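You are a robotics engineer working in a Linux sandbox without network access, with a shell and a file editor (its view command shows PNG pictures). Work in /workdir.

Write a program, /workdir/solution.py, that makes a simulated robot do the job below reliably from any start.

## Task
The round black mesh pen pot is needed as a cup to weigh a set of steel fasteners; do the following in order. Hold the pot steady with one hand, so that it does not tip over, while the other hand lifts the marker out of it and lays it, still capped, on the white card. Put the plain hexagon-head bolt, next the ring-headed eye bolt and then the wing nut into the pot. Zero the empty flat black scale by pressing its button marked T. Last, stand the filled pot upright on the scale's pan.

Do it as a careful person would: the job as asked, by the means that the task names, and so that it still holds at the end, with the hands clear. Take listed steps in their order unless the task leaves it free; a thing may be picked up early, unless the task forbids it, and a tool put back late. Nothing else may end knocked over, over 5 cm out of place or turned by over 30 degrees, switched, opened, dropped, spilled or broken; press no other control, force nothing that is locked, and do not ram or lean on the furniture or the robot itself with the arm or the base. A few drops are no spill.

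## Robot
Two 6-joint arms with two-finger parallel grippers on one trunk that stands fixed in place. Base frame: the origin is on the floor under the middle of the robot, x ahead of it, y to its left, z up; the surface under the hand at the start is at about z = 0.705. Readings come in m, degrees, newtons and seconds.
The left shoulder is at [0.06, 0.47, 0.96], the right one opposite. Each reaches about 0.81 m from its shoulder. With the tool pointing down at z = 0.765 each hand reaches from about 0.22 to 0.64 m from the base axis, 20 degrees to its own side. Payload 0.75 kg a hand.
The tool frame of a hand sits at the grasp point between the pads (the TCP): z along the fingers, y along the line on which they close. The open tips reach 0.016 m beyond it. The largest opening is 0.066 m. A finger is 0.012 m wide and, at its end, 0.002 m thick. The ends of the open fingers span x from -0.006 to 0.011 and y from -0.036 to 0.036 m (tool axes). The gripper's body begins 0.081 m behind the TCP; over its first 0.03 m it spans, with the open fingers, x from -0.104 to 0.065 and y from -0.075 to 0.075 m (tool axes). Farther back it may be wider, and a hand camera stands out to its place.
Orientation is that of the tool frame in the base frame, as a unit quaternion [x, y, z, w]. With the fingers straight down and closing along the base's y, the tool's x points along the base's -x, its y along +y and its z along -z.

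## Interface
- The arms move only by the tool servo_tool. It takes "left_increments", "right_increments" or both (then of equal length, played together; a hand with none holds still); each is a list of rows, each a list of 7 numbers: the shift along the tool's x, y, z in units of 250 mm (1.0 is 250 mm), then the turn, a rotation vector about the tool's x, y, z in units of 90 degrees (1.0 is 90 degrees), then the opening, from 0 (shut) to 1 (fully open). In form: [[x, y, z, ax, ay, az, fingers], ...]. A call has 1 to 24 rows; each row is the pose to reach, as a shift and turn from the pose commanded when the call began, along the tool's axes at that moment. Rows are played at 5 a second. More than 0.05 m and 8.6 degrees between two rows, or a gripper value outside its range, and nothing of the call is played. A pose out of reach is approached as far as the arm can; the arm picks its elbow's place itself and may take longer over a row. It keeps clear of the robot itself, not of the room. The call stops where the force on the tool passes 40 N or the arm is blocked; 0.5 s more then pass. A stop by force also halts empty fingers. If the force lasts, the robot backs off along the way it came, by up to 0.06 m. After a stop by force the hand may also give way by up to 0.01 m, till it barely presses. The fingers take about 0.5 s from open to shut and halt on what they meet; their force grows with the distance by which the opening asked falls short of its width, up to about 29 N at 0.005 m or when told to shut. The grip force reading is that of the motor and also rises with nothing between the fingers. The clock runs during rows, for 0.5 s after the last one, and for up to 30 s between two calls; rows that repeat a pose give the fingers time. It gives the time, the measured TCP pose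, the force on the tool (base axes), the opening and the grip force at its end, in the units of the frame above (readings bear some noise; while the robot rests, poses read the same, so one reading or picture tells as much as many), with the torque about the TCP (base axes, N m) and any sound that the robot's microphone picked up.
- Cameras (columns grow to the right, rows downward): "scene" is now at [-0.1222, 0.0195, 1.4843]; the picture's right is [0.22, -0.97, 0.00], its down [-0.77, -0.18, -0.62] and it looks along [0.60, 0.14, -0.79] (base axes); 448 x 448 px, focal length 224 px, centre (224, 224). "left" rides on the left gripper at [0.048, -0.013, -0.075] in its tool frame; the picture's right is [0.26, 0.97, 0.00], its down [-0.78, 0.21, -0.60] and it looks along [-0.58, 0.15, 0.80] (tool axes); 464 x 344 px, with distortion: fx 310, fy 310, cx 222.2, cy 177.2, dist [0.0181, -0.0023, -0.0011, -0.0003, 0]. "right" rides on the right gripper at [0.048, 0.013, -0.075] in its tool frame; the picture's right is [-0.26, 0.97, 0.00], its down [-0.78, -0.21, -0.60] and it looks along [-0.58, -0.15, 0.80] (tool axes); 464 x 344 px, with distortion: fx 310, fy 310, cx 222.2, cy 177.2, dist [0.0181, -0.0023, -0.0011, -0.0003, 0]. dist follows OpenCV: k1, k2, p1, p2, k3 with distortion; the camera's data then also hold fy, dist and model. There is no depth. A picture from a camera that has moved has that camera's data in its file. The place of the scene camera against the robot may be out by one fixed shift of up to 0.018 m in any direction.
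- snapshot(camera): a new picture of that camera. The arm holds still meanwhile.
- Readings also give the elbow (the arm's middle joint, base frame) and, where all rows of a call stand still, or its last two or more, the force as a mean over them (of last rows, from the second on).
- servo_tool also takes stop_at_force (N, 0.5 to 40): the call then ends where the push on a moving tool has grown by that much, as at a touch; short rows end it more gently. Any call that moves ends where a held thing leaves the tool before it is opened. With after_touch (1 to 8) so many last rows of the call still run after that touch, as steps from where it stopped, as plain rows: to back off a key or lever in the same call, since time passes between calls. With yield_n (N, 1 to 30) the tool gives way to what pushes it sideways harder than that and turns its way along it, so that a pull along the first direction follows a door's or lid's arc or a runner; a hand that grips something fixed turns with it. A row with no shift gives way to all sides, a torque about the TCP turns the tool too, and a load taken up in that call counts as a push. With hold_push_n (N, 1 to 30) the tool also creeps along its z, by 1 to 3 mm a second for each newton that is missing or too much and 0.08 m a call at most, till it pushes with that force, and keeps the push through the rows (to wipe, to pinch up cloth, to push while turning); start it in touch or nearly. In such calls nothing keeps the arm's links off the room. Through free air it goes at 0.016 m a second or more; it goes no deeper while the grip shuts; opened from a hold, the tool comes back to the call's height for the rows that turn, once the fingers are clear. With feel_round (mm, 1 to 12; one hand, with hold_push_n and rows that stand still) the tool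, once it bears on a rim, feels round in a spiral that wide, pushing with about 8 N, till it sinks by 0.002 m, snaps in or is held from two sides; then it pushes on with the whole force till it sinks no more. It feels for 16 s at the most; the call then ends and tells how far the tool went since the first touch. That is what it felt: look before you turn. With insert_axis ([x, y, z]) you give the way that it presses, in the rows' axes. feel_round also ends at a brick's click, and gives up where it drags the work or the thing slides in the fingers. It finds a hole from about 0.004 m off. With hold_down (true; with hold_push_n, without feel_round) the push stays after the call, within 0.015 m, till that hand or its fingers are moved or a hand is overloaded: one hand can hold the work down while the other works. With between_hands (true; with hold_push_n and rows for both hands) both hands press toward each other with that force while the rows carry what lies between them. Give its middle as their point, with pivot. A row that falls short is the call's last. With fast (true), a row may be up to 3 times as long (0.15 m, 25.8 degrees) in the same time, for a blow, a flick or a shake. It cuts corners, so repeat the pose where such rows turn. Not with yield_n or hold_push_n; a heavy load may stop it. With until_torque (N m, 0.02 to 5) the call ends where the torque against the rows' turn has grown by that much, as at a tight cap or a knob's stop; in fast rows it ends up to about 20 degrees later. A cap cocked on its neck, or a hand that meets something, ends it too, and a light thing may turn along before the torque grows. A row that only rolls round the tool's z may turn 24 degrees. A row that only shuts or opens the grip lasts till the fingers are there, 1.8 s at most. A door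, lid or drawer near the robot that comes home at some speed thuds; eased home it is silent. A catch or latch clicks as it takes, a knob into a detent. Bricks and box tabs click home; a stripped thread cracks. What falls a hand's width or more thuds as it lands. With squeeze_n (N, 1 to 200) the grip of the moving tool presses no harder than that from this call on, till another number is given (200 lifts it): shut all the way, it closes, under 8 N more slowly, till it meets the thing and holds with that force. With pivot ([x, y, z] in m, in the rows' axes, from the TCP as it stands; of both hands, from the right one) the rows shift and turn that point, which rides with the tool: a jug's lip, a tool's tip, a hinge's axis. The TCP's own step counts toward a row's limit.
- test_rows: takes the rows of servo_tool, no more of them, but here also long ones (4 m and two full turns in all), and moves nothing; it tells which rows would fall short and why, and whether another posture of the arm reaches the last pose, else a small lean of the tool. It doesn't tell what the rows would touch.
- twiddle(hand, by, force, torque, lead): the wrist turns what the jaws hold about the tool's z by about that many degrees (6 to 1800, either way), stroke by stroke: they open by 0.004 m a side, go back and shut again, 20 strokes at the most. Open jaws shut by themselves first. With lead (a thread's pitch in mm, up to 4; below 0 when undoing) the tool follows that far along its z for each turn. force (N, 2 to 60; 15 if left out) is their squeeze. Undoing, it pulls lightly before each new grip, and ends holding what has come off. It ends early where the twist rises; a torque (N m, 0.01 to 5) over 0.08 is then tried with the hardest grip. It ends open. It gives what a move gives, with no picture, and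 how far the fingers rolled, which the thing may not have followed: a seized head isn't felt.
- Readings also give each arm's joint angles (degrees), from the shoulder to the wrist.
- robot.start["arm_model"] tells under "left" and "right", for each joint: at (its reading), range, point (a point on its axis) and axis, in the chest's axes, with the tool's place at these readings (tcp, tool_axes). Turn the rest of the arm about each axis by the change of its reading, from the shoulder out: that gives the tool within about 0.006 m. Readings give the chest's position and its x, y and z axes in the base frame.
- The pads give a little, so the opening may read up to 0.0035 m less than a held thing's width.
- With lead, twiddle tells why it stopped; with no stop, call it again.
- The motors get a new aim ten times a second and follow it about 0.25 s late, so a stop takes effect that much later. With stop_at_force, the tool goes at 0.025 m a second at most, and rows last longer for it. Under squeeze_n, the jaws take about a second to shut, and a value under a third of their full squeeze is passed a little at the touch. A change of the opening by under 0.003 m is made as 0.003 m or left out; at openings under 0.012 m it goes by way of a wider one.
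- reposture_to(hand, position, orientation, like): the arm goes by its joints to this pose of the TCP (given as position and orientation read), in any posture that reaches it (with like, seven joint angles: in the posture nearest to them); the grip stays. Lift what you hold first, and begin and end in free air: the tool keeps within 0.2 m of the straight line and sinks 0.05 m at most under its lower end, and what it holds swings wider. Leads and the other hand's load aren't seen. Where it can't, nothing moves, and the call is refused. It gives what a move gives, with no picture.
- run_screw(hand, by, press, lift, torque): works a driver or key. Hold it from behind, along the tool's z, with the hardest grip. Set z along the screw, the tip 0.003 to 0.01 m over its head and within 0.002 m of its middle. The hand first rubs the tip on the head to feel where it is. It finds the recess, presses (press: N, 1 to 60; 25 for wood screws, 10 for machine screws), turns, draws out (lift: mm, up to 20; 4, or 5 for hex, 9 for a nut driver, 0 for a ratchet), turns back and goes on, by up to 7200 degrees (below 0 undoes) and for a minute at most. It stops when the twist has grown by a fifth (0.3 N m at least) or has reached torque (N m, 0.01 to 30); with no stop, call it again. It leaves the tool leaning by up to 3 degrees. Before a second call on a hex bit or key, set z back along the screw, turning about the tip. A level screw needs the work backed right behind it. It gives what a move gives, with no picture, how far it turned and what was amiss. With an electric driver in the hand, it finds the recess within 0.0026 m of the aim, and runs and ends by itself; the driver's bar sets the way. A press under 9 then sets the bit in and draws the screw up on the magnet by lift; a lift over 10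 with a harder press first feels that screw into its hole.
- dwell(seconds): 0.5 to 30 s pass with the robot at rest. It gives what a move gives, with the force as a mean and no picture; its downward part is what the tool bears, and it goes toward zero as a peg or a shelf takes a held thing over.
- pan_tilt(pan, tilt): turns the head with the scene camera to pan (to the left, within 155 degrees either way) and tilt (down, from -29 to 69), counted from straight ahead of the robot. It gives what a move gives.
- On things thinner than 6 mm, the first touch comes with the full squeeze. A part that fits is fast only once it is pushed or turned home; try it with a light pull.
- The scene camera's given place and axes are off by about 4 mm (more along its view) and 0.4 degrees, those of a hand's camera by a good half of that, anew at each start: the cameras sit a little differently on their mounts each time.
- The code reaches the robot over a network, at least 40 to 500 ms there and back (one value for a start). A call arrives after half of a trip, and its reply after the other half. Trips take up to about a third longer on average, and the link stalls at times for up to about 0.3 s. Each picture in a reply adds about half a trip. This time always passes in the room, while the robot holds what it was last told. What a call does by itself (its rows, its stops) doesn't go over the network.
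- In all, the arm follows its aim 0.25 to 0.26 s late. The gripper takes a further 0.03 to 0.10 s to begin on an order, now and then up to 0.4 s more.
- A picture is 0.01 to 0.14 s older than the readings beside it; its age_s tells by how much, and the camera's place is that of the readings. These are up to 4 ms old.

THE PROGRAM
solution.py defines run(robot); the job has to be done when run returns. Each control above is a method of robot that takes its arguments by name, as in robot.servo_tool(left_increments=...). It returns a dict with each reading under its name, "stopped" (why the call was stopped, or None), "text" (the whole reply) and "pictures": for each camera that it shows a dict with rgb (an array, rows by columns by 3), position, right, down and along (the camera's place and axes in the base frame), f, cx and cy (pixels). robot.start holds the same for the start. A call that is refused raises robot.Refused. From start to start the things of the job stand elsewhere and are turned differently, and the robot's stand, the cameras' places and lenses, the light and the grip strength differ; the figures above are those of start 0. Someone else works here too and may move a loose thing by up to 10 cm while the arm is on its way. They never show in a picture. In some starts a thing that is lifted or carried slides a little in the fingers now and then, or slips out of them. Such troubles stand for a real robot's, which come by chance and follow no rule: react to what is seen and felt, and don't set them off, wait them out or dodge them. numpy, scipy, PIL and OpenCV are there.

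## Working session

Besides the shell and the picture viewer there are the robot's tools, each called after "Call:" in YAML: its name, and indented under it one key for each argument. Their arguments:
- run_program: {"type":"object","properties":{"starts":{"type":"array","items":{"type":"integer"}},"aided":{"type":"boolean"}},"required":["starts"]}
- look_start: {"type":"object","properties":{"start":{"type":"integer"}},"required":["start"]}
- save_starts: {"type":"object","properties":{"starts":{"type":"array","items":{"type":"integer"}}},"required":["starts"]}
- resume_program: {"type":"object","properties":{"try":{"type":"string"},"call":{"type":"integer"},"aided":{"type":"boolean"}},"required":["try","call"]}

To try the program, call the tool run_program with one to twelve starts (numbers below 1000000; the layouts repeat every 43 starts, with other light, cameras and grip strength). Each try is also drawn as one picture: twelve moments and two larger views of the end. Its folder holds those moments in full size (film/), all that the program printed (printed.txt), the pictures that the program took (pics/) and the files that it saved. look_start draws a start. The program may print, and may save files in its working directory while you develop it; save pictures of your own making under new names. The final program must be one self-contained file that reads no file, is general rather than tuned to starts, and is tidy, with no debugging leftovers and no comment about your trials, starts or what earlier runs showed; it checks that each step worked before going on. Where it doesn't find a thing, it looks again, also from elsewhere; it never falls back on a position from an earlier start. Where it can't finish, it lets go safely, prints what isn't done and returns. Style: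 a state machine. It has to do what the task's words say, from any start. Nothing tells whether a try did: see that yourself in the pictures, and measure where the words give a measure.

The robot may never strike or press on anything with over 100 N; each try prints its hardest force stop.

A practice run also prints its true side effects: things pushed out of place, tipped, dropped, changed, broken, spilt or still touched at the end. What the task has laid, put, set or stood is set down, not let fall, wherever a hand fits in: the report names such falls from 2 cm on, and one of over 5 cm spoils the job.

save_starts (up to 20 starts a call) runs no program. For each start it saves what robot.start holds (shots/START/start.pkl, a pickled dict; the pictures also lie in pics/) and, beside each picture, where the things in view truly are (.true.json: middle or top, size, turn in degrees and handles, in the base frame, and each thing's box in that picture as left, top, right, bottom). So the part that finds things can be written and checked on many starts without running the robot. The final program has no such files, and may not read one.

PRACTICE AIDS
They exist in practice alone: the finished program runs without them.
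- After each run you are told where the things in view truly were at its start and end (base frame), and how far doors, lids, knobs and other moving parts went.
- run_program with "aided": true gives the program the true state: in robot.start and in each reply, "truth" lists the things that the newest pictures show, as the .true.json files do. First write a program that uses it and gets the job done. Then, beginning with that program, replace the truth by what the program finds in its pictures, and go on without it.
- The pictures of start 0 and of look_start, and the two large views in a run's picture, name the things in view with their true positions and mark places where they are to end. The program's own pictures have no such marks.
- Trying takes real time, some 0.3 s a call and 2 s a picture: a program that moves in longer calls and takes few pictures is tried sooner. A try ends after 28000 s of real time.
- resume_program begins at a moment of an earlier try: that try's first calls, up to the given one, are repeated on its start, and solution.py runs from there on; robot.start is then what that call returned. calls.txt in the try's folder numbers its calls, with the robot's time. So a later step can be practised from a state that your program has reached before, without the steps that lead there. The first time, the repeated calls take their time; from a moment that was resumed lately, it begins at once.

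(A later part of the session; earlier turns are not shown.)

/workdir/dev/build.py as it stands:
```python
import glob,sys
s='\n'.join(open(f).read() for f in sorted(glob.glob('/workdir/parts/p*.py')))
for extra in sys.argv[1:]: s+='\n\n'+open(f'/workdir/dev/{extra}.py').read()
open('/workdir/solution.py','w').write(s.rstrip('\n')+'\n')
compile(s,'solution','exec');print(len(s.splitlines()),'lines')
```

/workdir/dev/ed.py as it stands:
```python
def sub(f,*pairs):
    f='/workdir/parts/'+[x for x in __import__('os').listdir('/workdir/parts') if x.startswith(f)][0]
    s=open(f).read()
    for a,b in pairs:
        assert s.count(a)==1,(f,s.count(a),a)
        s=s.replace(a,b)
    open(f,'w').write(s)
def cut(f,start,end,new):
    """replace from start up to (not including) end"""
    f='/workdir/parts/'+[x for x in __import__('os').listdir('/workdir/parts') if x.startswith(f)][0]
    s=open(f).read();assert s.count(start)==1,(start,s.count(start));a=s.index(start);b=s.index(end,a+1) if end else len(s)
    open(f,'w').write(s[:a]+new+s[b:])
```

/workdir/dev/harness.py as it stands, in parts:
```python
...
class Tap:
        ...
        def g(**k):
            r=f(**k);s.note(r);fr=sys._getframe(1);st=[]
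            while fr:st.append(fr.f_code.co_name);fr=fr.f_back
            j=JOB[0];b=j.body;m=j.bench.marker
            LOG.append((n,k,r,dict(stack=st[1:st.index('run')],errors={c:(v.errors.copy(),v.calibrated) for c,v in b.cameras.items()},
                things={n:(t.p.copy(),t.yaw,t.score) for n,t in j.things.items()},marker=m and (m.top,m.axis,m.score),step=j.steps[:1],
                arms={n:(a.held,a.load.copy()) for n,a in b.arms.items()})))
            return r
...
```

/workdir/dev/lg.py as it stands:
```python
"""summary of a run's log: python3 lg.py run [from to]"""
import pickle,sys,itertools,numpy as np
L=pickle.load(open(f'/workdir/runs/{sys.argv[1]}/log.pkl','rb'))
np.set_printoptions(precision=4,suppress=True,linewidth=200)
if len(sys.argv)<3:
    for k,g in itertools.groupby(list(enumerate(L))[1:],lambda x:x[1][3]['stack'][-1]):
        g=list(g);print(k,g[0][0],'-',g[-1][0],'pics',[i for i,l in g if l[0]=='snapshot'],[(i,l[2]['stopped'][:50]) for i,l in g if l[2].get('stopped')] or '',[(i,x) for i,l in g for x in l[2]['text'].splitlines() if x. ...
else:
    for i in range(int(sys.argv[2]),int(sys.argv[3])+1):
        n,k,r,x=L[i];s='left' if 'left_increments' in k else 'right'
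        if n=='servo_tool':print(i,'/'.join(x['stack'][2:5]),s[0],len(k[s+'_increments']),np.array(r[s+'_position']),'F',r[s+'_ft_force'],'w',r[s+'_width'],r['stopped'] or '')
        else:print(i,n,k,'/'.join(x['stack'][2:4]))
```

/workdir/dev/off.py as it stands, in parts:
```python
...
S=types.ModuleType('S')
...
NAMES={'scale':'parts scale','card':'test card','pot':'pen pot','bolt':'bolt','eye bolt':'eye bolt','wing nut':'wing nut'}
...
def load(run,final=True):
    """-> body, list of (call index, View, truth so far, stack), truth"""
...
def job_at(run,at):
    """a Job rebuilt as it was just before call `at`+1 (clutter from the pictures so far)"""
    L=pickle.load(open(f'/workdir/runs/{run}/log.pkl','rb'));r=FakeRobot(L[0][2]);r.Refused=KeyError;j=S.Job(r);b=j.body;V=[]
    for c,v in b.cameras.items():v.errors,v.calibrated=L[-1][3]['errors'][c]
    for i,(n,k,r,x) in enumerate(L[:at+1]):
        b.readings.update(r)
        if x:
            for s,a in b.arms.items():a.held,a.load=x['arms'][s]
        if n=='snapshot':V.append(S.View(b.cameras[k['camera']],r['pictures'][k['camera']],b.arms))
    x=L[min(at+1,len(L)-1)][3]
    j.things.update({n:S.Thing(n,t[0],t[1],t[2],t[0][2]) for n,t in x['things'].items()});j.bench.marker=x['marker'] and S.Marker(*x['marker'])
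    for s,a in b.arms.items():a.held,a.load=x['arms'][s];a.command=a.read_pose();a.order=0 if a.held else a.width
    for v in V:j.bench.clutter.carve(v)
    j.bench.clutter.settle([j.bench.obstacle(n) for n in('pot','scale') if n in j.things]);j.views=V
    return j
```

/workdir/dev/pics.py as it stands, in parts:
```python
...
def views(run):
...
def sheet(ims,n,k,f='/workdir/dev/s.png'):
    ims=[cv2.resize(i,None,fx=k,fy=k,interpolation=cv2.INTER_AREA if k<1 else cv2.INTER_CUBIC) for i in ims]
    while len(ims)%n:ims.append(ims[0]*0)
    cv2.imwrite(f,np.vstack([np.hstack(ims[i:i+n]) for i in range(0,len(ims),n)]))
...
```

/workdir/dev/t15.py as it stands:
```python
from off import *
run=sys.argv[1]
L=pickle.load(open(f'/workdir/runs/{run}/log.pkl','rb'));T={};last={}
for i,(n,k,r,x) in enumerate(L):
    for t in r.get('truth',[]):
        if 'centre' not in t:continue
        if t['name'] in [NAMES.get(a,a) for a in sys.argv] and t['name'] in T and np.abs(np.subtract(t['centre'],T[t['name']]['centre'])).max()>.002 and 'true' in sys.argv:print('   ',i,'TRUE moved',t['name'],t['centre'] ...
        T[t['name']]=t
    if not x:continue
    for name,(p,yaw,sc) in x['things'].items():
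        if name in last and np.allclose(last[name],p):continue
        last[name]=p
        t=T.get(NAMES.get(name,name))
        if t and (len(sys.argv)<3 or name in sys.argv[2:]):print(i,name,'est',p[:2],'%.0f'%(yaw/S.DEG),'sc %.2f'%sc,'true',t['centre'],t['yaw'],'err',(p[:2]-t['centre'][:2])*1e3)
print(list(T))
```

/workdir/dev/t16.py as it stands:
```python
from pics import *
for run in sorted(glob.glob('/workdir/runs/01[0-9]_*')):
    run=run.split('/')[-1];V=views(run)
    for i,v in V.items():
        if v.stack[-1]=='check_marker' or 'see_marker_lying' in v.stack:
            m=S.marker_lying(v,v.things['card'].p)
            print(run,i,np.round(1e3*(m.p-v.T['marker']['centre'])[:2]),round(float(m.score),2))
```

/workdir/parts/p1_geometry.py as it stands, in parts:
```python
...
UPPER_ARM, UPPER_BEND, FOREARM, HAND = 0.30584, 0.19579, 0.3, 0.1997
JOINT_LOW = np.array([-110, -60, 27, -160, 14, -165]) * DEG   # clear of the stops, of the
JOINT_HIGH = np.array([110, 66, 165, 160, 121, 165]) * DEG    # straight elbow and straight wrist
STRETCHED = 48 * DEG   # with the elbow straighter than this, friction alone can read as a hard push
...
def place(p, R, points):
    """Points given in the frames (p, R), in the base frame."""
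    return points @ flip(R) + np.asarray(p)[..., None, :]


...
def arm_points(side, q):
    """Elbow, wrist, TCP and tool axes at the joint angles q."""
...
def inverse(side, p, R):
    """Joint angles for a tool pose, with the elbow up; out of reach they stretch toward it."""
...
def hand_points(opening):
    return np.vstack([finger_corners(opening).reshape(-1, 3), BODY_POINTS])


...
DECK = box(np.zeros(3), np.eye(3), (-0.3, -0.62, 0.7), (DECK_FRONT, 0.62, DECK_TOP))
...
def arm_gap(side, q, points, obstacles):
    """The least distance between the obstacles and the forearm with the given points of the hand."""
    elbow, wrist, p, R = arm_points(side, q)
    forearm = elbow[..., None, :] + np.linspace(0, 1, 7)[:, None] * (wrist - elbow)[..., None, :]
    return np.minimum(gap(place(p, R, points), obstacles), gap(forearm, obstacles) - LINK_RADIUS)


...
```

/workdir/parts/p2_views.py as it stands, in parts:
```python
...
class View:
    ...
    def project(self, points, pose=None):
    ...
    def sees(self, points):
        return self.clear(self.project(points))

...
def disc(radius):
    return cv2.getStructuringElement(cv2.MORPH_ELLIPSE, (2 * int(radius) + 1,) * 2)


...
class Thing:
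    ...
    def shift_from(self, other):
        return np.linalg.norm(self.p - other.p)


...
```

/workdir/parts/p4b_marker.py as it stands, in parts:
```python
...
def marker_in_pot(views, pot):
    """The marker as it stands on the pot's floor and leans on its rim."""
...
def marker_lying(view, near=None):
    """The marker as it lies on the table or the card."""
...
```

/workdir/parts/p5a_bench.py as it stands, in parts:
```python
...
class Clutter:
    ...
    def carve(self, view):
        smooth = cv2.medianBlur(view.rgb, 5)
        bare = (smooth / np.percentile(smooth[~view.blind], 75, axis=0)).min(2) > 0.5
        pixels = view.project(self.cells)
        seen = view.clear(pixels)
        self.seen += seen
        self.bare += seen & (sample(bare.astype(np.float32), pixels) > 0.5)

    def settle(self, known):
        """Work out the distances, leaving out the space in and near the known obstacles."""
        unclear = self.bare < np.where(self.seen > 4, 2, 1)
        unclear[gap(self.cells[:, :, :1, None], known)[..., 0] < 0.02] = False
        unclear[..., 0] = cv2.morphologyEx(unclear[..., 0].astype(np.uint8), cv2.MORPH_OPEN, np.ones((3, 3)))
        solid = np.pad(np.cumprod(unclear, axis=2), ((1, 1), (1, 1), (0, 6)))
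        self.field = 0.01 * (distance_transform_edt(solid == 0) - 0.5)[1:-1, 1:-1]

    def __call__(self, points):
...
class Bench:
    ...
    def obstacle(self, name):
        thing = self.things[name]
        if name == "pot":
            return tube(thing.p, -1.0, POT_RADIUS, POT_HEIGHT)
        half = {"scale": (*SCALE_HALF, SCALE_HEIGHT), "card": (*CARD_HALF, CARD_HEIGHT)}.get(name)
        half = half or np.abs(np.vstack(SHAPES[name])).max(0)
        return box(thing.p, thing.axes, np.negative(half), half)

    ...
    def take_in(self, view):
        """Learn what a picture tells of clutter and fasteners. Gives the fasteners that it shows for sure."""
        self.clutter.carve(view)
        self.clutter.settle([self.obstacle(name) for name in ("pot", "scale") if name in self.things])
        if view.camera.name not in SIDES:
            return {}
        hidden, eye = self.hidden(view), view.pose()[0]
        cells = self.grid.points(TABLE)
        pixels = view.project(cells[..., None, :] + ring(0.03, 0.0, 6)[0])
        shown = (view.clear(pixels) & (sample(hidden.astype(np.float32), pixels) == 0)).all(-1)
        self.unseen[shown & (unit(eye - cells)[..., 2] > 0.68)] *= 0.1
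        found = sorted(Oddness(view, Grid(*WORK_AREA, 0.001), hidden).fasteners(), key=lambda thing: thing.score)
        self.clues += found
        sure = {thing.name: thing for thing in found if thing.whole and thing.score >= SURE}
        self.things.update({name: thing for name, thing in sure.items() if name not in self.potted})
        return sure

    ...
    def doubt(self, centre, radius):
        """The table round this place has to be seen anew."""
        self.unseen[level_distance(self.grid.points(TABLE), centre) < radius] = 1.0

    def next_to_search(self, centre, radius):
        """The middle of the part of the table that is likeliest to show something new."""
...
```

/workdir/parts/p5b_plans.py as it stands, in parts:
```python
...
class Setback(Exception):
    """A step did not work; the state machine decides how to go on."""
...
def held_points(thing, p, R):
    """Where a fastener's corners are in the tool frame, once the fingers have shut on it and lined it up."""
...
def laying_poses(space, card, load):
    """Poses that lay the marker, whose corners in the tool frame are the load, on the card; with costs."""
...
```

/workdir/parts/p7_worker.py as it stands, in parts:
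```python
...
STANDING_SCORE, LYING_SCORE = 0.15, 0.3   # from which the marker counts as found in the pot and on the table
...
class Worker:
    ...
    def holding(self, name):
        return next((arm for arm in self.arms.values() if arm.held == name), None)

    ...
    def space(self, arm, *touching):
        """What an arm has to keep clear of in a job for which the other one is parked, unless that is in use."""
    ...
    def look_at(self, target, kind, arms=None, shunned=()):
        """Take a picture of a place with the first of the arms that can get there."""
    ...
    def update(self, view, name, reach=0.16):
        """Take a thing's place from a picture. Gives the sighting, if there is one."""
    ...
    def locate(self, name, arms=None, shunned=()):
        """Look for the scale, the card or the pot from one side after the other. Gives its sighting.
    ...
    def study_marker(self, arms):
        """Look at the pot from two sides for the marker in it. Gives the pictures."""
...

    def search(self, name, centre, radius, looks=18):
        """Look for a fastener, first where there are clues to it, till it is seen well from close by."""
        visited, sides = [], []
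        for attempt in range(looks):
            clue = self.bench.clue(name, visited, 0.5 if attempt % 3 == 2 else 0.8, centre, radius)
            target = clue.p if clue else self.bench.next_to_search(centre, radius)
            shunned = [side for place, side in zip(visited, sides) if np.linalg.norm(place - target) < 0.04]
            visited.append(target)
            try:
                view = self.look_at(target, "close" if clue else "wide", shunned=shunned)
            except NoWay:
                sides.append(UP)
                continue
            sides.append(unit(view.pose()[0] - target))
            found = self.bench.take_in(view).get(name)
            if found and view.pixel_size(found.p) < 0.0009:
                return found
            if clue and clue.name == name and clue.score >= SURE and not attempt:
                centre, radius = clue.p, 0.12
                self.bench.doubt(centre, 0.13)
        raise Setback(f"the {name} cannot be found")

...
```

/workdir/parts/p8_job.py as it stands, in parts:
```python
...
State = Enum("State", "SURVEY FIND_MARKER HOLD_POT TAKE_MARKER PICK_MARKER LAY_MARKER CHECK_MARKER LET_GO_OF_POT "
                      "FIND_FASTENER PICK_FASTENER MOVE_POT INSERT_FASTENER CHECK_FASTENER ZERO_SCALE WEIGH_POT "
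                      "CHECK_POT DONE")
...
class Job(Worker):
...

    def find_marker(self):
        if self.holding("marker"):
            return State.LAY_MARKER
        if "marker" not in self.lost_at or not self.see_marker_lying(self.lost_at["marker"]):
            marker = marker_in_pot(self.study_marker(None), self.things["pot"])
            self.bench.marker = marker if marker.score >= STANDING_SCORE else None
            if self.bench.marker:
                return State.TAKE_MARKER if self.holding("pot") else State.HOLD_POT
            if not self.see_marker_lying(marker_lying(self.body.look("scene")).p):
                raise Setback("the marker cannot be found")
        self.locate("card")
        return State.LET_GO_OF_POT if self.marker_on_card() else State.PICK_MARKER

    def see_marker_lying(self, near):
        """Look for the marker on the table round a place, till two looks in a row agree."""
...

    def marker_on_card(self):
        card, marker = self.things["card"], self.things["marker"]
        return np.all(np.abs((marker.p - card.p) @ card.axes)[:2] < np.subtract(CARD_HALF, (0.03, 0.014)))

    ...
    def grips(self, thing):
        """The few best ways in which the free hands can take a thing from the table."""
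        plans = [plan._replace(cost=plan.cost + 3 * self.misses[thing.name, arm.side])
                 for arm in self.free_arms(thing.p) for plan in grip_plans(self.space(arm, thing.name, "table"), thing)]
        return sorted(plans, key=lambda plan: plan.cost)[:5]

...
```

Call:
run_program:
  starts: [25,31,33,41]
  aided: true

```text
start 25: the program ran to its end; ended at 266 s after 103 calls; force stops 1, the hardest at 40 N; side effects: none; picture: runs/014_start25/film.png
truly, at the start (base frame, m): pen pot middle [0.45, 0.05, 0.754], turned -90.0 degrees; marker middle [0.439, 0.05, 0.768], turned -180.0 degrees; test card middle [0.223, 0.089, 0.706], turned -66.0 degrees; eye bolt middle [0.401, -0.064, 0.709], turned 128.0 degrees; wing nut middle [0.688, 0.188, 0.715], turned -41.0 degrees; parts scale pan top [0.438, 0.28, 0.723], turned -90.0 degrees; marker cap middle [0.419, 0.05, 0.816], turned -180.0 degrees; scanner power key middle [0.498, -0.211, 0.775], slid to -0.0 (shut 0.0, open 0.002); parts scale middle [0.42, 0.28, 0.714], turned -90.0 degrees; scanner scan key middle [0.538, -0.211, 0.775], slid to -0.0 (shut 0.0, open 0.002); battery latch middle [0.705, -0.206, 0.811], turned to 0.0 degrees (shut 0.0, open 90.0); red scanner panel middle [0.62, -0.251, 0.755], turned -90.0 degrees
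truly, at the end (base frame, m): pen pot middle [0.448, 0.048, 0.754], turned -90.0 degrees; test card middle [0.223, 0.09, 0.706], turned -66.0 degrees; eye bolt middle [0.401, -0.064, 0.709], turned 128.0 degrees; parts scale pan top [0.438, 0.28, 0.723], turned -90.0 degrees; parts scale middle [0.42, 0.28, 0.714], turned -90.0 degrees; scanner power key middle [0.498, -0.211, 0.775], slid to -0.0 (shut 0.0, open 0.002); lens shutter middle [0.607, -0.376, 0.742], slid to -0.0 (shut 0.0, open 0.034)
truly, parts that move: scanner power key slides from 0 (shut) to 2 (open) mm: -0 at the start, -0 to -0 on the way, -0 at the end; scanner scan key slides from 0 (shut) to 2 (open) mm: -0 at the start, -0 to -0 on the way, -0 at the end; battery latch turns from 0 (shut) to 90 (open) degrees: 0 at the start, 0 to 0 on the way, 0 at the end; parts scale tare button slides from 0 (shut) to 2 (open) mm: -0 at the start, -0 to -0 on the way, -0 at the end; laptop space key slides from 0 (shut) to 2 (open) mm: -0 at the start, -0 to -0 on the way, -0 at the end; laptop lid turns from 0 (shut) to 110 (open) degrees: 110.2 at the start, 110.2 to 110.2 on the way, 110.2 at the end; lens shutter slides from 0 (shut) to 34 (open) mm: -0 at the start, -0 to -0 on the way, -0 at the end
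SURVEY: the left arm has stopped: out of reach
laid off at [ 0.32 -0.22] [0.228 0.087]
LAY_MARKER: the right arm has stopped: stopped in row 3 (right hand): the force on the tool passed its limit at 40 N (the readings are from after the stop); the commanded pose is now the measured one
Not done: stopped
calls 104 pics 24 cpu 28 moves 0

start 31: the program ran to its end; ended at 314 s after 141 calls; force stops 0; side effects: none; picture: runs/014_start31/film.png
truly, at the start (base frame, m): pen pot middle [0.5, 0.1, 0.754], turned -90.0 degrees; test card middle [0.328, 0.176, 0.706], turned 12.0 degrees; bolt middle [0.44, 0.0, 0.714], turned 157.0 degrees; eye bolt middle [0.366, -0.105, 0.709], turned -35.0 degrees; wing nut middle [0.55, 0.203, 0.715], turned -167.0 degrees; parts scale pan top [0.488, 0.33, 0.723], turned -90.0 degrees; scanner power key middle [0.548, -0.161, 0.775], slid to -0.0 (shut 0.0, open 0.002); scanner scan key middle [0.588, -0.161, 0.775], slid to -0.0 (shut 0.0, open 0.002); parts scale middle [0.47, 0.33, 0.714], turned -90.0 degrees
truly, at the end (base frame, m): pen pot middle [0.502, 0.097, 0.754], turned -87.0 degrees; marker middle [0.335, 0.173, 0.716], turned -78.0 degrees; test card middle [0.329, 0.177, 0.706], turned 12.0 degrees; eye bolt middle [0.366, -0.105, 0.709], turned -35.0 degrees; parts scale tare button middle [0.384, 0.275, 0.724], slid to -0.0 (shut 0.0, open 0.002); parts scale pan top [0.488, 0.33, 0.723], turned -90.0 degrees; parts scale middle [0.47, 0.33, 0.714], turned -90.0 degrees; marker cap middle [0.285, 0.163, 0.716], turned -78.0 degrees
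truly, parts that move: scanner power key slides from 0 (shut) to 2 (open) mm: -0 at the start, -0 to -0 on the way, -0 at the end; scanner scan key slides from 0 (shut) to 2 (open) mm: -0 at the start, -0 to -0 on the way, -0 at the end; parts scale tare button slides from 0 (shut) to 2 (open) mm: -0 at the start, -0 to -0 on the way, -0 at the end; laptop space key slides from 0 (shut) to 2 (open) mm: -0 at the start, -0 to -0 on the way, -0 at the end; laptop lid turns from 0 (shut) to 110 (open) degrees: 110.2 at the start, 110.2 to 110.2 on the way, 110.2 at the end; laptop enter key slides from 0 (shut) to 2 (open) mm: -0 at the start, -0 to -0 on the way, -0 at the end; battery latch turns from 0 (shut) to 90 (open) degrees: 0 at the start, 0 to 0 on the way, 0 at the end; laptop power key slides from 0 (shut) to 2 (open) mm: -0 at the start, -0 to -0 on the way, -0 at the end
laid off at [0.3  0.06] [0.329 0.176]
CHECK_MARKER: the marker is not seen on the card
PICK_MARKER: the right hand has no way to reach the card
PICK_MARKER: the right hand has no way to reach the card
Not done: stopped
calls 142 pics 33 cpu 30 moves 0

start 33: the program ran to its end; ended at 285 s after 124 calls; force stops 0; side effects: none; picture: runs/014_start33/film.png
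truly, at the start (base frame, m): pen pot middle [0.45, 0.05, 0.754], turned -90.0 degrees; marker middle [0.439, 0.05, 0.768], turned -180.0 degrees; test card middle [0.255, 0.103, 0.706], turned -123.0 degrees; eye bolt middle [0.484, -0.049, 0.709], turned 62.0 degrees; wing nut middle [0.593, 0.126, 0.715], turned -79.0 degrees; parts scale pan top [0.438, 0.28, 0.723], turned -90.0 degrees; marker cap middle [0.419, 0.05, 0.816], turned -180.0 degrees; scanner power key middle [0.498, -0.211, 0.775], slid to -0.0 (shut 0.0, open 0.002); parts scale middle [0.42, 0.28, 0.714], turned -90.0 degrees; scanner scan key middle [0.538, -0.211, 0.775], slid to -0.0 (shut 0.0, open 0.002); battery latch middle [0.705, -0.206, 0.811], turned to 0.0 degrees (shut 0.0, open 90.0); red scanner panel middle [0.62, -0.251, 0.755], turned -90.0 degrees
truly, at the end (base frame, m): pen pot middle [0.446, 0.06, 0.754], turned -107.0 degrees; marker middle [0.253, 0.098, 0.716], turned -32.0 degrees; test card middle [0.261, 0.098, 0.706], turned -123.0 degrees; bolt middle [0.247, -0.024, 0.714], turned 7.0 degrees; eye bolt middle [0.484, -0.049, 0.709], turned 62.0 degrees; parts scale tare button middle [0.334, 0.225, 0.724], slid to -0.0 (shut 0.0, open 0.002); parts scale pan top [0.438, 0.28, 0.723], turned -90.0 degrees; parts scale middle [0.42, 0.28, 0.714], turned -90.0 degrees; scanner power key middle [0.498, -0.211, 0.775], slid to -0.0 (shut 0.0, open 0.002); scanner scan key middle [0.538, -0.211, 0.775], slid to -0.0 (shut 0.0, open 0.002); lens shutter middle [0.607, -0.376, 0.742], slid to 0.0 (shut 0.0, open 0.034); marker cap middle [0.28, 0.142, 0.716], turned -32.0 degrees
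truly, parts that move: scanner power key slides from 0 (shut) to 2 (open) mm: -0 at the start, -0 to -0 on the way, -0 at the end; scanner scan key slides from 0 (shut) to 2 (open) mm: -0 at the start, -0 to -0 on the way, -0 at the end; battery latch turns from 0 (shut) to 90 (open) degrees: 0 at the start, 0 to 0 on the way, 0 at the end; parts scale tare button slides from 0 (shut) to 2 (open) mm: -0 at the start, -0 to -0 on the way, -0 at the end; laptop space key slides from 0 (shut) to 2 (open) mm: -0 at the start, -0 to -0 on the way, -0 at the end; laptop lid turns from 0 (shut) to 110 (open) degrees: 110.2 at the start, 110.2 to 110.2 on the way, 110.2 at the end; laptop enter key slides from 0 (shut) to 2 (open) mm: -0 at the start, -0 to -0 on the way, -0 at the end; laptop power key slides from 0 (shut) to 2 (open) mm: -0 at the start, -0 to -0 on the way, -0 at the end
laid off at [0.32 0.  ] [0.254 0.102]
CHECK_MARKER: the marker is not seen on the card
Not done: stopped
calls 125 pics 27 cpu 26 moves 0

start 41: the program ran to its end; ended at 553 s after 251 calls; force stops 0; side effects: none; picture: runs/014_start41/film.png
truly, at the start (base frame, m): pen pot middle [0.45, 0.05, 0.754], turned -90.0 degrees; marker middle [0.439, 0.05, 0.768], turned -180.0 degrees; test card middle [0.315, 0.084, 0.706], turned 173.0 degrees; bolt middle [0.261, -0.032, 0.714], turned -40.0 degrees; eye bolt middle [0.378, -0.057, 0.709], turned -60.0 degrees; parts scale pan top [0.438, 0.28, 0.723], turned -90.0 degrees; marker cap middle [0.419, 0.05, 0.816], turned -180.0 degrees; scanner power key middle [0.498, -0.211, 0.775], slid to -0.0 (shut 0.0, open 0.002); scanner scan key middle [0.538, -0.211, 0.775], slid to -0.0 (shut 0.0, open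 0.002); parts scale middle [0.42, 0.28, 0.714], turned -90.0 degrees; red scanner panel middle [0.62, -0.251, 0.755], turned -90.0 degrees; battery latch middle [0.705, -0.206, 0.811], turned to 0.0 degrees (shut 0.0, open 90.0)
truly, at the end (base frame, m): pen pot middle [0.449, 0.046, 0.754], turned -87.0 degrees; marker middle [0.3, -0.153, 0.714], turned 125.0 degrees; test card middle [0.315, 0.084, 0.706], turned 173.0 degrees; bolt middle [0.261, -0.032, 0.714], turned -40.0 degrees; eye bolt middle [0.378, -0.057, 0.709], turned -60.0 degrees; wing nut middle [0.555, 0.153, 0.715], turned 126.0 degrees; parts scale pan top [0.438, 0.28, 0.723], turned -90.0 degrees; parts scale middle [0.42, 0.28, 0.714], turned -90.0 degrees; lens shutter middle [0.607, -0.376, 0.742], slid to 0.0 (shut 0.0, open 0.034)
truly, parts that move: scanner power key slides from 0 (shut) to 2 (open) mm: -0 at the start, -0 to -0 on the way, -0 at the end; scanner scan key slides from 0 (shut) to 2 (open) mm: -0 at the start, -0 to -0 on the way, -0 at the end; battery latch turns from 0 (shut) to 90 (open) degrees: 0 at the start, 0 to 0 on the way, 0 at the end; parts scale tare button slides from 0 (shut) to 2 (open) mm: -0 at the start, -0 to -0 on the way, -0 at the end; laptop space key slides from 0 (shut) to 2 (open) mm: -0 at the start, -0 to -0 on the way, -0 at the end; laptop lid turns from 0 (shut) to 110 (open) degrees: 110.2 at the start, 110.2 to 110.2 on the way, 110.2 at the end; laptop enter key slides from 0 (shut) to 2 (open) mm: -0 at the start, -0 to -0 on the way, -0 at the end; laptop power key slides from 0 (shut) to 2 (open) mm: -0 at the start, -0 to -0 on the way, -0 at the end
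laid off at [ 0.3  -0.14] [0.312 0.087]
CHECK_MARKER: the marker is not seen on the card
FIND_MARKER: no hand can get near enough to look
FIND_MARKER: no hand can get near enough to look
FIND_MARKER: the marker cannot be found
FIND_MARKER: the marker cannot be found
FIND_MARKER: the marker cannot be found
FIND_MARKER: the marker cannot be found
FIND_MARKER: the marker cannot be found
FIND_MARKER: the marker cannot be found
Not done: the marker is not on the card; the bolt is not in the pot; the eye bolt is not in the pot; the wing nut is not in the pot; the scale is not zeroed; the pot is not on the scale
calls 252 pics 104 cpu 56 moves 0
```

```bash
cd /workdir/dev; python3 lg.py 014_start25;python3 t15.py 014_start25 marker true | tail -5; python3 - <<'E'
from off import *
L=pickle.load(open('/workdir/runs/014_start25/log.pkl','rb'))
for i,(n,k,r,x) in enumerate(L):
    if 'out of reach' in r.get('text','') or r.get('stopped'):
        s='left' if 'left_increments' in k else 'right'
        print(i,x['stack'],[l for l in r['text'].splitlines() if 'reach' in l]);print(' before',L[i-1][2][s+'_joint angles'],L[i-1][2][s+'_position'],'after',r[s+'_joint angles'],r[s+'_position'],r[s+'_ft_force'],len(k[s+'_increments']))
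E
python3 lg.py 014_start41 | head -14;  python3 lg.py 014_start31 | tail -16
```

```text
survey 1 - 49 pics [4, 6, 8, 13, 15, 17, 19, 23, 25, 27, 30, 34, 38, 40, 42, 44, 47, 49]  
hold_pot 50 - 61 pics [53]  
take_marker 62 - 76 pics [63, 65, 69]  
lay_off 77 - 81 pics [] [(81, 'stopped in row 3 (right hand): the force on the to')] 
carefully 82 - 84 pics []  
lay_off 85 - 95 pics [87]  
check_marker 96 - 97 pics [97]  
let_go_of_pot 98 - 102 pics []  
leave 103 - 103 pics []  
    88 TRUE moved marker [0.218, 0.089, 0.726] 41.0
    89 TRUE moved marker [0.218, 0.09, 0.724] 41.0
    93 TRUE moved marker [0.219, 0.091, 0.716] 43.0
98 marker est [0.223 0.089] -47 sc 0.41 true [0.219, 0.091, 0.716] 43.0 err [ 4.416 -1.895]
['pen pot', 'marker', 'test card', 'eye bolt', 'wing nut', 'marker cap', 'scanner power key', 'parts scale', 'scanner scan key', 'battery latch', 'red scanner panel', 'parts scale tare button', 'bolt', 'laptop', 'laptop space key', 'laptop lid', 'battery pack']
9 ['play', 'swing', 'route', 'go', 'survey_with', 'survey'] ["left hand out of reach, approached as far as the arm can: row 14 (row 14: the arm would meet the robot's body; short by 0.003 m and 1.0 degrees)"]
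survey 1 - 41 pics [4, 6, 8, 11, 13, 16, 18, 21, 25, 29, 32, 35, 37, 39, 41]  
hold_pot 42 - 56 pics [48]  
take_marker 57 - 68 pics [58, 60, 63]  
lay_off 69 - 82 pics []  
check_marker 83 - 84 pics [84]  
carefully 85 - 85 pics []  
find_marker 86 - 99 pics [87, 89, 91, 93, 96, 98, 99]  
carefully 100 - 100 pics []  
find_marker 101 - 113 pics [102, 104, 106, 108, 110, 112, 113]  
carefully 114 - 116 pics []  
find_marker 117 - 249 pics [119, 121, 123, 125, 127, 129, 130, 132, 134, 136, 138, 140, 142, 144, 146, 148, 150, 151, 153, 154, 156, 158, 160, 162, 164, 166, 168, 170, 172, 174, 175, 177, 179, 181, 183, 185, 187, 189, 191, 193, 195, 196, 198, 200, 202, 204, 206, 208, 210, 212, 214, 216, 217, 219, 221, 223, 225, 227, 229, 231, 233, 235, 237, 238, 240, 241, 243, 245, 247, 249]  
leave 250 - 251 pics []  
survey 1 - 39 pics [4, 6, 8, 11, 13, 15, 18, 20, 23, 26, 29, 33, 35, 37, 39]  
hold_pot 40 - 54 pics [44]  
take_marker 55 - 70 pics [57, 59, 64]  
lay_off 71 - 85 pics []  
check_marker 86 - 87 pics [87]  
carefully 88 - 88 pics []  
find_marker 89 - 94 pics [90, 92, 94]  
carefully 95 - 95 pics []  
find_marker 96 - 101 pics [97, 99, 101]  
carefully 102 - 104 pics []  
find_marker 105 - 111 pics [107, 109, 111]  
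pick_marker 112 - 123 pics [114, 115]  
lay_off 124 - 138 pics [127]  
check_marker 139 - 140 pics [140]  
leave 141 - 141 pics []  Traceback (most recent call last):
  File "<stdin>", line 6, in <module>
KeyError: 'left_joint angles'
```

```bash
cd /workdir/dev; python3 - <<'E'
from off import *
L=pickle.load(open('/workdir/runs/014_start25/log.pkl','rb'));R={}
for i,(n,k,r,x) in enumerate(L):
    P=dict(R);R.update(r)
    if i in (9,77,78,79,80,81,82):
        s='left' if 'left_increments' in k else 'right'
        print(i,x['stack'][1:4],s,P[s+'_joint angles'],P[s+'_position'],'after',r[s+'_joint angles'],r[s+'_position'],r[s+'_ft_force'],len(k[s+'_increments']))
        p=np.array(r[s+'_position']);Rm=S.Rotation.from_quat(r[s+'_orientation']).as_matrix();q=S.inverse(s,p,Rm);print('   q',q/S.DEG,'deck',S.arm_gap(s,q,S.hand_points(.066),[S.DECK]),'tool z',Rm[:,2],'pts',[np.round(a,3) for a in S.arm_points(s,q)[:2]])
E
python3 pics.py 014_start41 4 0.7 84 87 89 91 93 96 98 99
```

```text
9 ['swing', 'route', 'go'] left [72.7, 46.0, 0.0, 47.3, -50.0, 93.9, -98.7] [0.3651, 0.0033, 0.9808] after [109.2, -2.7, 0.0, 133.0, -66.2, 52.7, -126.1] [0.0901, 0.1151, 0.9412] [-4.4, -13.3, -3.6] 16
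   q [-109.199   -2.668  132.917   66.069   52.667  126.231] deck 0.07094190005381618 tool z [ 0.603 -0.479 -0.638] pts [array([0.045, 0.427, 1.262]), array([-0.03 ,  0.211,  1.069])]
77 ['swing', 'route', 'go'] right [65.2, 29.2, 0.0, 95.0, -106.6, 29.4, -83.5] [0.3999, 0.0408, 0.95] after [27.4, 39.6, 0.0, 85.8, 21.8, 83.1, -156.7] [0.376, -0.2235, 0.815] [-13.9, -6.1, 2.4] 24
   q [  27.378   39.666   85.84    21.781   83.151 -156.621] deck 0.17684224659924536 tool z [-0.559  0.126 -0.82 ] pts [array([ 0.271, -0.361,  1.153]), array([ 0.488, -0.249,  0.979])]
78 ['swing', 'route', 'go'] right [27.4, 39.6, 0.0, 85.8, 21.8, 83.1, -156.7] [0.376, -0.2235, 0.815] after [27.4, 39.7, 0.0, 85.8, 21.8, 83.1, -156.7] [0.3761, -0.2234, 0.815] [-13.9, -6.2, 2.5] 1
   q [  27.383   39.687   85.798   21.783   83.168 -156.61 ] deck 0.17694224659924518 tool z [-0.559  0.126 -0.82 ] pts [array([ 0.271, -0.361,  1.153]), array([ 0.488, -0.248,  0.979])]
79 ['slide', 'approach', 'lay_marker'] right [27.4, 39.7, 0.0, 85.8, 21.8, 83.1, -156.7] [0.3761, -0.2234, 0.815] after [27.3, 45.0, 0.0, 85.1, 21.7, 80.4, -157.6] [0.3744, -0.2258, 0.7751] [-15.3, -7.6, 6.0] 5
   q [  27.259   45.089   85.045   21.785   80.435 -157.624] deck 0.15979375127157872 tool z [-0.579  0.113 -0.807] pts [array([ 0.286, -0.353,  1.13 ]), array([ 0.49 , -0.248,  0.936])]
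80 ['slide', 'lower', 'set_down'] right [27.3, 45.0, 0.0, 85.1, 21.7, 80.4, -157.6] [0.3744, -0.2258, 0.7751] after [27.5, 48.3, 0.0, 84.1, 21.7, 77.0, -156.9] [0.3782, -0.2233, 0.749] [-29.0, -13.6, 22.6] 6
   q [  27.487   48.324   84.096   21.707   77.056 -156.904] deck 0.15186200384349308 tool z [-0.562  0.114 -0.82 ] pts [array([ 0.294, -0.348,  1.115]), array([ 0.49 , -0.246,  0.913])]
81 ['slide', 'lower', 'set_down'] right [27.5, 48.3, 0.0, 84.1, 21.7, 77.0, -156.9] [0.3782, -0.2233, 0.749] after [27.5, 48.3, 0.0, 84.1, 21.7, 77.2, -156.6] [0.3779, -0.2233, 0.7495] [-4.4, -1.7, 3.4] 3
   q [  27.485   48.357   83.996   21.732   77.326 -156.625] deck 0.15216435963959818 tool z [-0.565  0.114 -0.818] pts [array([ 0.294, -0.348,  1.115]), array([ 0.491, -0.246,  0.913])]
82 ['set_fingers', 'recover', 'carefully'] left [36.3, 54.8, 0.0, 60.3, 38.5, 56.9, -95.9] [0.4779, 0.0346, 0.7925] after [36.3, 54.8, 0.0, 60.3, 38.5, 56.9, -95.9] [0.4779, 0.0346, 0.7923] [3.6, -3.1, 0.1] 4
   q [-36.242  54.772  60.349 -38.524  56.816  95.912] deck 0.22034416166088636 tool z [-0.133 -0.549 -0.825] pts [array([0.285, 0.305, 1.084]), array([0.504, 0.144, 0.957])]
```

View /workdir/dev/s.png

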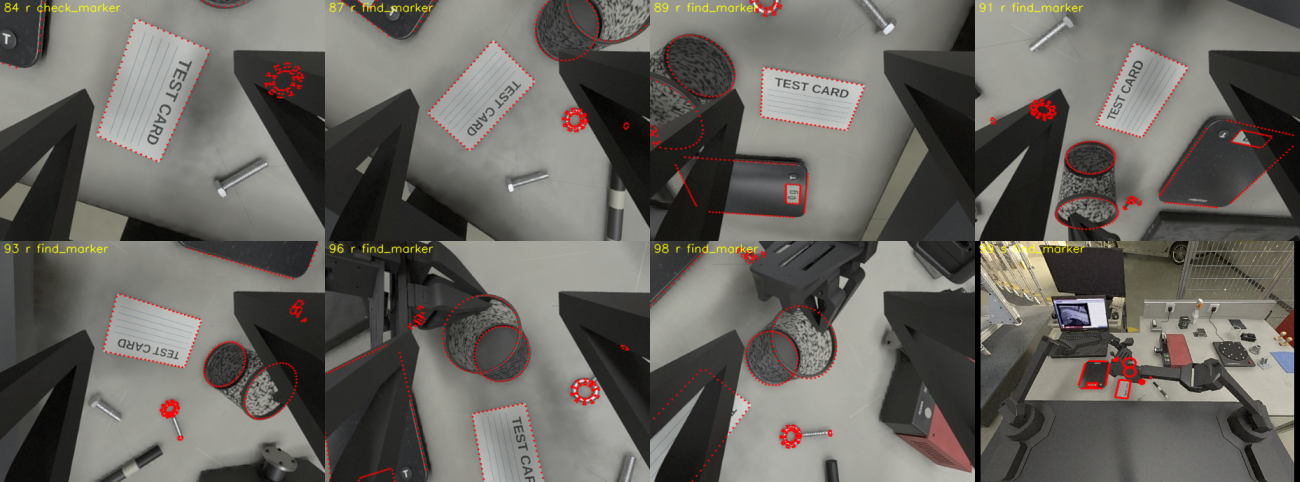

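```bash
cd /workdir/dev; cat > t29.py <<'E'
from pics import *
j=job_at('014_start25',81);a=j.arms['right'];p,R=a.pose
P=S.place(p,R,S.hand_points(.02));c=j.bench.clutter(P);print('clutter min',c.min(),(c<0).sum(),P[c.argmin()],'load',j.bench.clutter(S.place(p,R,a.load)).min(), 'low',S.place(p,R,a.load)[:,2].min(),P[:,2].min())
F=j.bench.clutter.field[...,:12];H=(F<0).sum(2);g=j.bench.clutter.grid
im=cv2.resize((255-H*18).astype(np.uint8),None,fx=6,fy=6,interpolation=0);im=cv2.cvtColor(im,8)
for q in np.vstack([P,S.place(p,R,a.load)]):
    u=(q[:2]-g.low)/.01*6+3;cv2.circle(im,(int(u[1]),int(u[0])),1,(0,0,255) if q[2]<.81 else (255,0,0))
V=views('014_start25');v=[v for v in V.values() if v.camera.name=='scene'][0]
sc=v.rgb[...,::-1].copy()
for u in v.project(P):cv2.circle(sc,tuple(np.round(u).astype(int)),0,(0,255,0))
sc=cv2.resize(sc[120:300,160:340],(im.shape[0],)*2,interpolation=cv2.INTER_CUBIC)
cv2.imwrite('s.png',np.hstack([im[::-1,::-1],sc]))
E
python3 t29.py; ls ../runs/014_start25/film
```

```text
clutter min 0.0024192595050235655 0 [ 0.474 -0.215  0.765] load 0.08117167904138974 low 0.7278994832976738 0.7280685881626202
00_0s.png
01_19s.png
02_34s.png
03_50s.png
04_69s.png
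05_97s.png
06_109s.png
07_130s.png
08_168s.png
09_201s.png
10_227s.png
11_266s.png
```

View /workdir/dev/s.png

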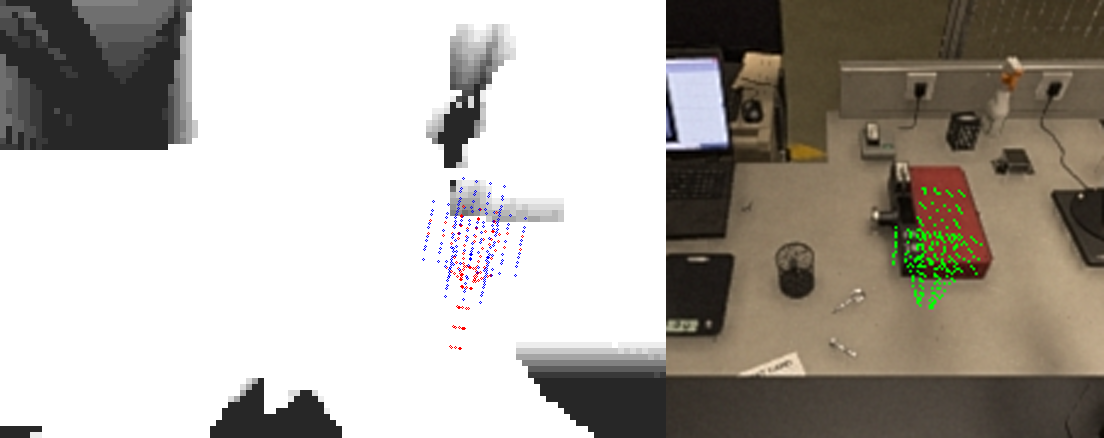

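```bash
cd /workdir/dev; cat > e11.py <<'E'
from ed import *
sub('p5a',('''        bare = (smooth / np.percentile(smooth[~view.blind], 75, axis=0)).min(2) > 0.5
''','''        tint = smooth / np.percentile(smooth[~view.blind], 75, axis=0)
        bare = tint.min(2) > np.maximum(0.5, 0.78 * tint.max(2))
'''),
('''        self.field = 0.01 * (distance_transform_edt(solid == 0) - 0.5)[1:-1, 1:-1]
''','''        field = np.where(solid, 0.5 - distance_transform_edt(solid), distance_transform_edt(solid == 0) - 0.5)
        self.field = 0.01 * field[1:-1, 1:-1]
'''))
sub('p1',('np.array([-110, -60, 27','np.array([-96, -60, 27'),('np.array([110, 66','np.array([96, 66'))
E
cat > t30.py <<'E'
from pics import *
ims=[]
for run in sys.argv[1:]:
    L=pickle.load(open(f'/workdir/runs/{run}/log.pkl','rb'));at=max(i for i,l in enumerate(L) if l[3] and l[3]['stack'][-1]=='survey')
    j=job_at(run,at);F=j.bench.clutter.field[...,:12];H=(F<0).sum(2);g=j.bench.clutter.grid
    im=cv2.cvtColor(cv2.resize((255-H*18).astype(np.uint8),None,fx=3,fy=3,interpolation=0),8)
    T={}
    for l in L:
        for t in l[2].get('truth',[]):T.setdefault(t['name'],t)
    for n,t in T.items():
        if 'centre' in t:u=(np.array(t['centre'][:2])-g.low)/.01*3+1.5;cv2.circle(im,(int(u[1]),int(u[0])),2,(0,0,255) if n in NAMES.values() else (255,0,0),-1)
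    ims.append(np.pad(im[::-1,::-1],((2,2),(2,2),(0,0))))
sheet(ims,4,1,'/workdir/dev/'+__import__('os').environ.get('F','s.png'))
E
R="014_start25 013_start21 013_start54 013_start5"; F=m0.png python3 t30.py $R; python3 e11.py; F=m1.png python3 t30.py $R; python3 -c "
import cv2,numpy as np;cv2.imwrite('s.png',np.vstack([cv2.imread('m0.png'),cv2.imread('m1.png')]))"
```

```text
(no output)
```

View /workdir/dev/s.png

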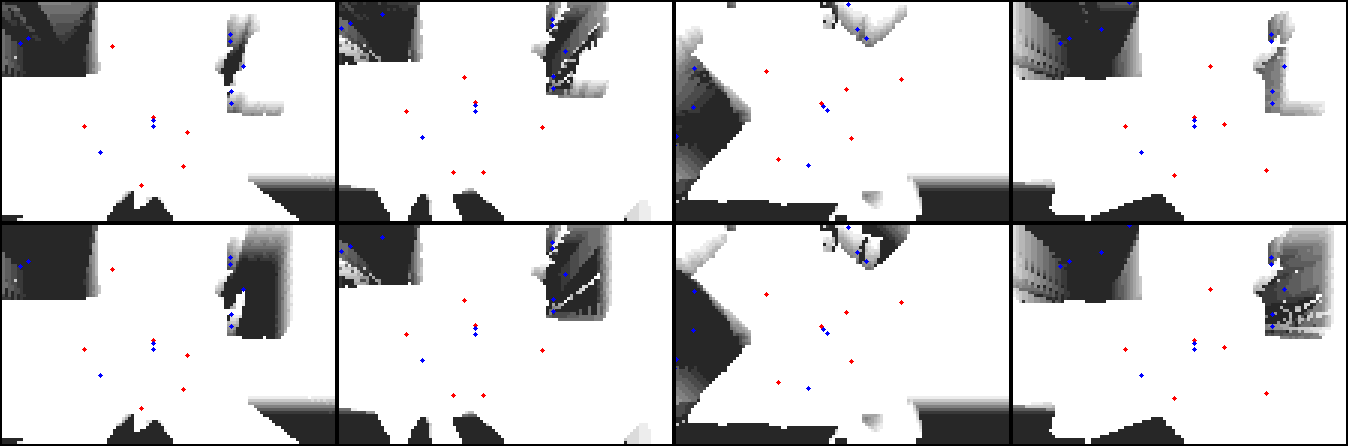

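```bash
cd /workdir/dev; cat > e12.py <<'E'
from ed import *
sub('p5a',('''        solid = np.pad(np.cumprod(unclear, axis=2), ((1, 1), (1, 1), (0, 6)))
''','''        solid = cv2.morphologyEx(np.cumprod(unclear, axis=2, dtype=np.uint8), cv2.MORPH_CLOSE, disc(2))
        solid = np.pad(solid, ((1, 1), (1, 1), (0, 6)))
'''),
('''self.clutter.settle([self.obstacle(name) for name in ("pot", "scale") if name in self.things])''',
'''self.clutter.settle([DECK] + [self.obstacle(name) for name in ("pot", "scale") if name in self.things])'''))
E
python3 e12.py; sed -i "s/j.bench.clutter.settle(\[j.bench/j.bench.clutter.settle([S.DECK]+[j.bench/" off.py
cat > t31.py <<'E'
from off import *
for at in (94,101,111):
    j=job_at('014_start31',at);m=j.things['marker'];card=j.things['card'];print(at,m.p,m.yaw/S.DEG,{s:a.held for s,a in j.arms.items()})
    for g in j.grips(m):
        sp=j.space(j.arms[g.side],'marker','table');p,R,c=S.laying_poses(sp,card,S.held_points(m,g.p,g.R));print('  ',g.side,round(g.cost,1),g.R[:,2],c.min())
E
python3 t31.py
```

```text
94 [0.293 0.065 0.705] -94.838352079766 {'left': 'pot', 'right': None}
   right 0.4 [-0.065  0.381 -0.922] inf
   right 0.5 [ 0.016  0.19  -0.982] inf
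   right 0.9 [-0.041  0.55  -0.834] inf
   right 2.4 [ 0.105  0.    -0.995] inf
   right 2.7 [-0.077  0.694 -0.715] inf
101 [0.293 0.065 0.705] -96.64323730820435 {'left': 'pot', 'right': None}
   right 0.4 [-0.053  0.383 -0.922] inf
   right 0.5 [ 0.022  0.19  -0.982] inf
   right 0.9 [-0.024  0.551 -0.834] inf
   right 2.7 [-0.055  0.697 -0.715] inf
   right 2.8 [ 0.104  0.006 -0.995] inf
111 [0.292 0.066 0.705] -95.11346033956019 {'left': None, 'right': None}
   left 0.0 [ 0.  0. -1.] 0.0
   left 0.2 [-0.017 -0.19  -0.982] 0.0
   left 0.2 [ 0.017  0.19  -0.982] 0.0
   left 0.4 [-0.13  -0.364 -0.922] 0.0
   right 0.4 [-0.063  0.382 -0.922] inf
```

```bash
cd /workdir/dev; cat > t32.py <<'E'
from pics import *
import time
for run,lo in (('014_start41',84),('013_start21',117)):
    V=views(run);o=[];t0=time.time();n=0
    for i,v in V.items():
        if i<lo or v.camera.name=='scene' or n>34:continue
        n+=1;m=S.marker_lying(v);t=np.array(v.T['marker']['centre']) if run!='014_start41' else np.array([.3,-.153,.714]);e=1e3*np.linalg.norm((m.p-t)[:2])
        if m.score>.22 or v.sees(t):o.append('%d:%s%.2f/%d'%(i,'v' if v.sees(t) else '',m.score,e))
    print(run,(time.time()-t0)/n,' '.join(o))
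E
python3 t32.py
```

```text
014_start41 0.25288495336260114 87:v0.25/259 91:0.28/524 93:v0.44/6 106:0.27/523 108:v0.44/6 110:0.23/262 119:0.22/407 123:v0.42/2 125:v0.41/4 129:v0.42/5 142:v0.42/3 150:v0.42/4 153:0.25/516
013_start21 0.21813661030360632 117:v0.44/11 178:0.23/359 194:v0.41/12 196:v0.42/10 198:v0.39/10 201:0.26/449 204:v0.43/12 206:v0.43/12 208:v0.37/12 210:v0.42/10 212:v0.43/11 215:0.22/513 218:v0.34/11 220:v0.44/12 226:v0.44/10 228:v0.43/11 235:0.23/131 272:v0.27/11 283:v0.38/11
```

```bash
cd /workdir/dev; cat > e13.py <<'E'
from ed import *
cut('p8','    def find_marker(self):','    def marker_on_card','''    def find_marker(self):
        if self.holding("marker"):
            return State.LAY_MARKER
        if "marker" not in self.lost_at or not self.search_marker(self.lost_at["marker"], 3):
            marker = marker_in_pot(self.study_marker(None), self.things["pot"])
            self.bench.marker = marker if marker.score >= STANDING_SCORE else None
            if self.bench.marker:
                return State.TAKE_MARKER if self.holding("pot") else State.HOLD_POT
            if not self.search_marker(self.lost_at.get("marker", self.things["pot"].p), 14):
                raise Setback("the marker cannot be found")
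        self.locate("card")
        return State.LET_GO_OF_POT if self.marker_on_card() else State.PICK_MARKER

''')
sub('p7',('''    def search(self, name''','''    def search_marker(self, centre, looks):
        """Look for the marker on the table, ever farther from a place. Tells whether two looks in a row agreed."""
        self.things.pop("marker", None)
        self.bench.doubt(centre, 0.45)
        last = None
        while last or looks > 0:
            looks -= 1
            try:
                view = self.look_at(last.p, "card") if last else self.look_at(self.bench.next_to_search(centre, 0.12), "wide")
            except NoWay:
                last = None
                continue
            marker = marker_lying(view, last and last.p)
            if last and marker.score >= LYING_SCORE and marker.shift_from(last) < 0.015:
                self.things["marker"], self.bench.marker = marker, None
                return True
            self.bench.take_in(view)
            last = marker if marker.score >= LYING_SCORE and looks > -2 else None
        return False

    def search(self, name'''))
E
python3 e13.py; sed -i "s/'see_marker_lying'/'search_marker'/" t16.py; cd ..; python3 dev/build.py harness
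```

```text
2317 lines
```

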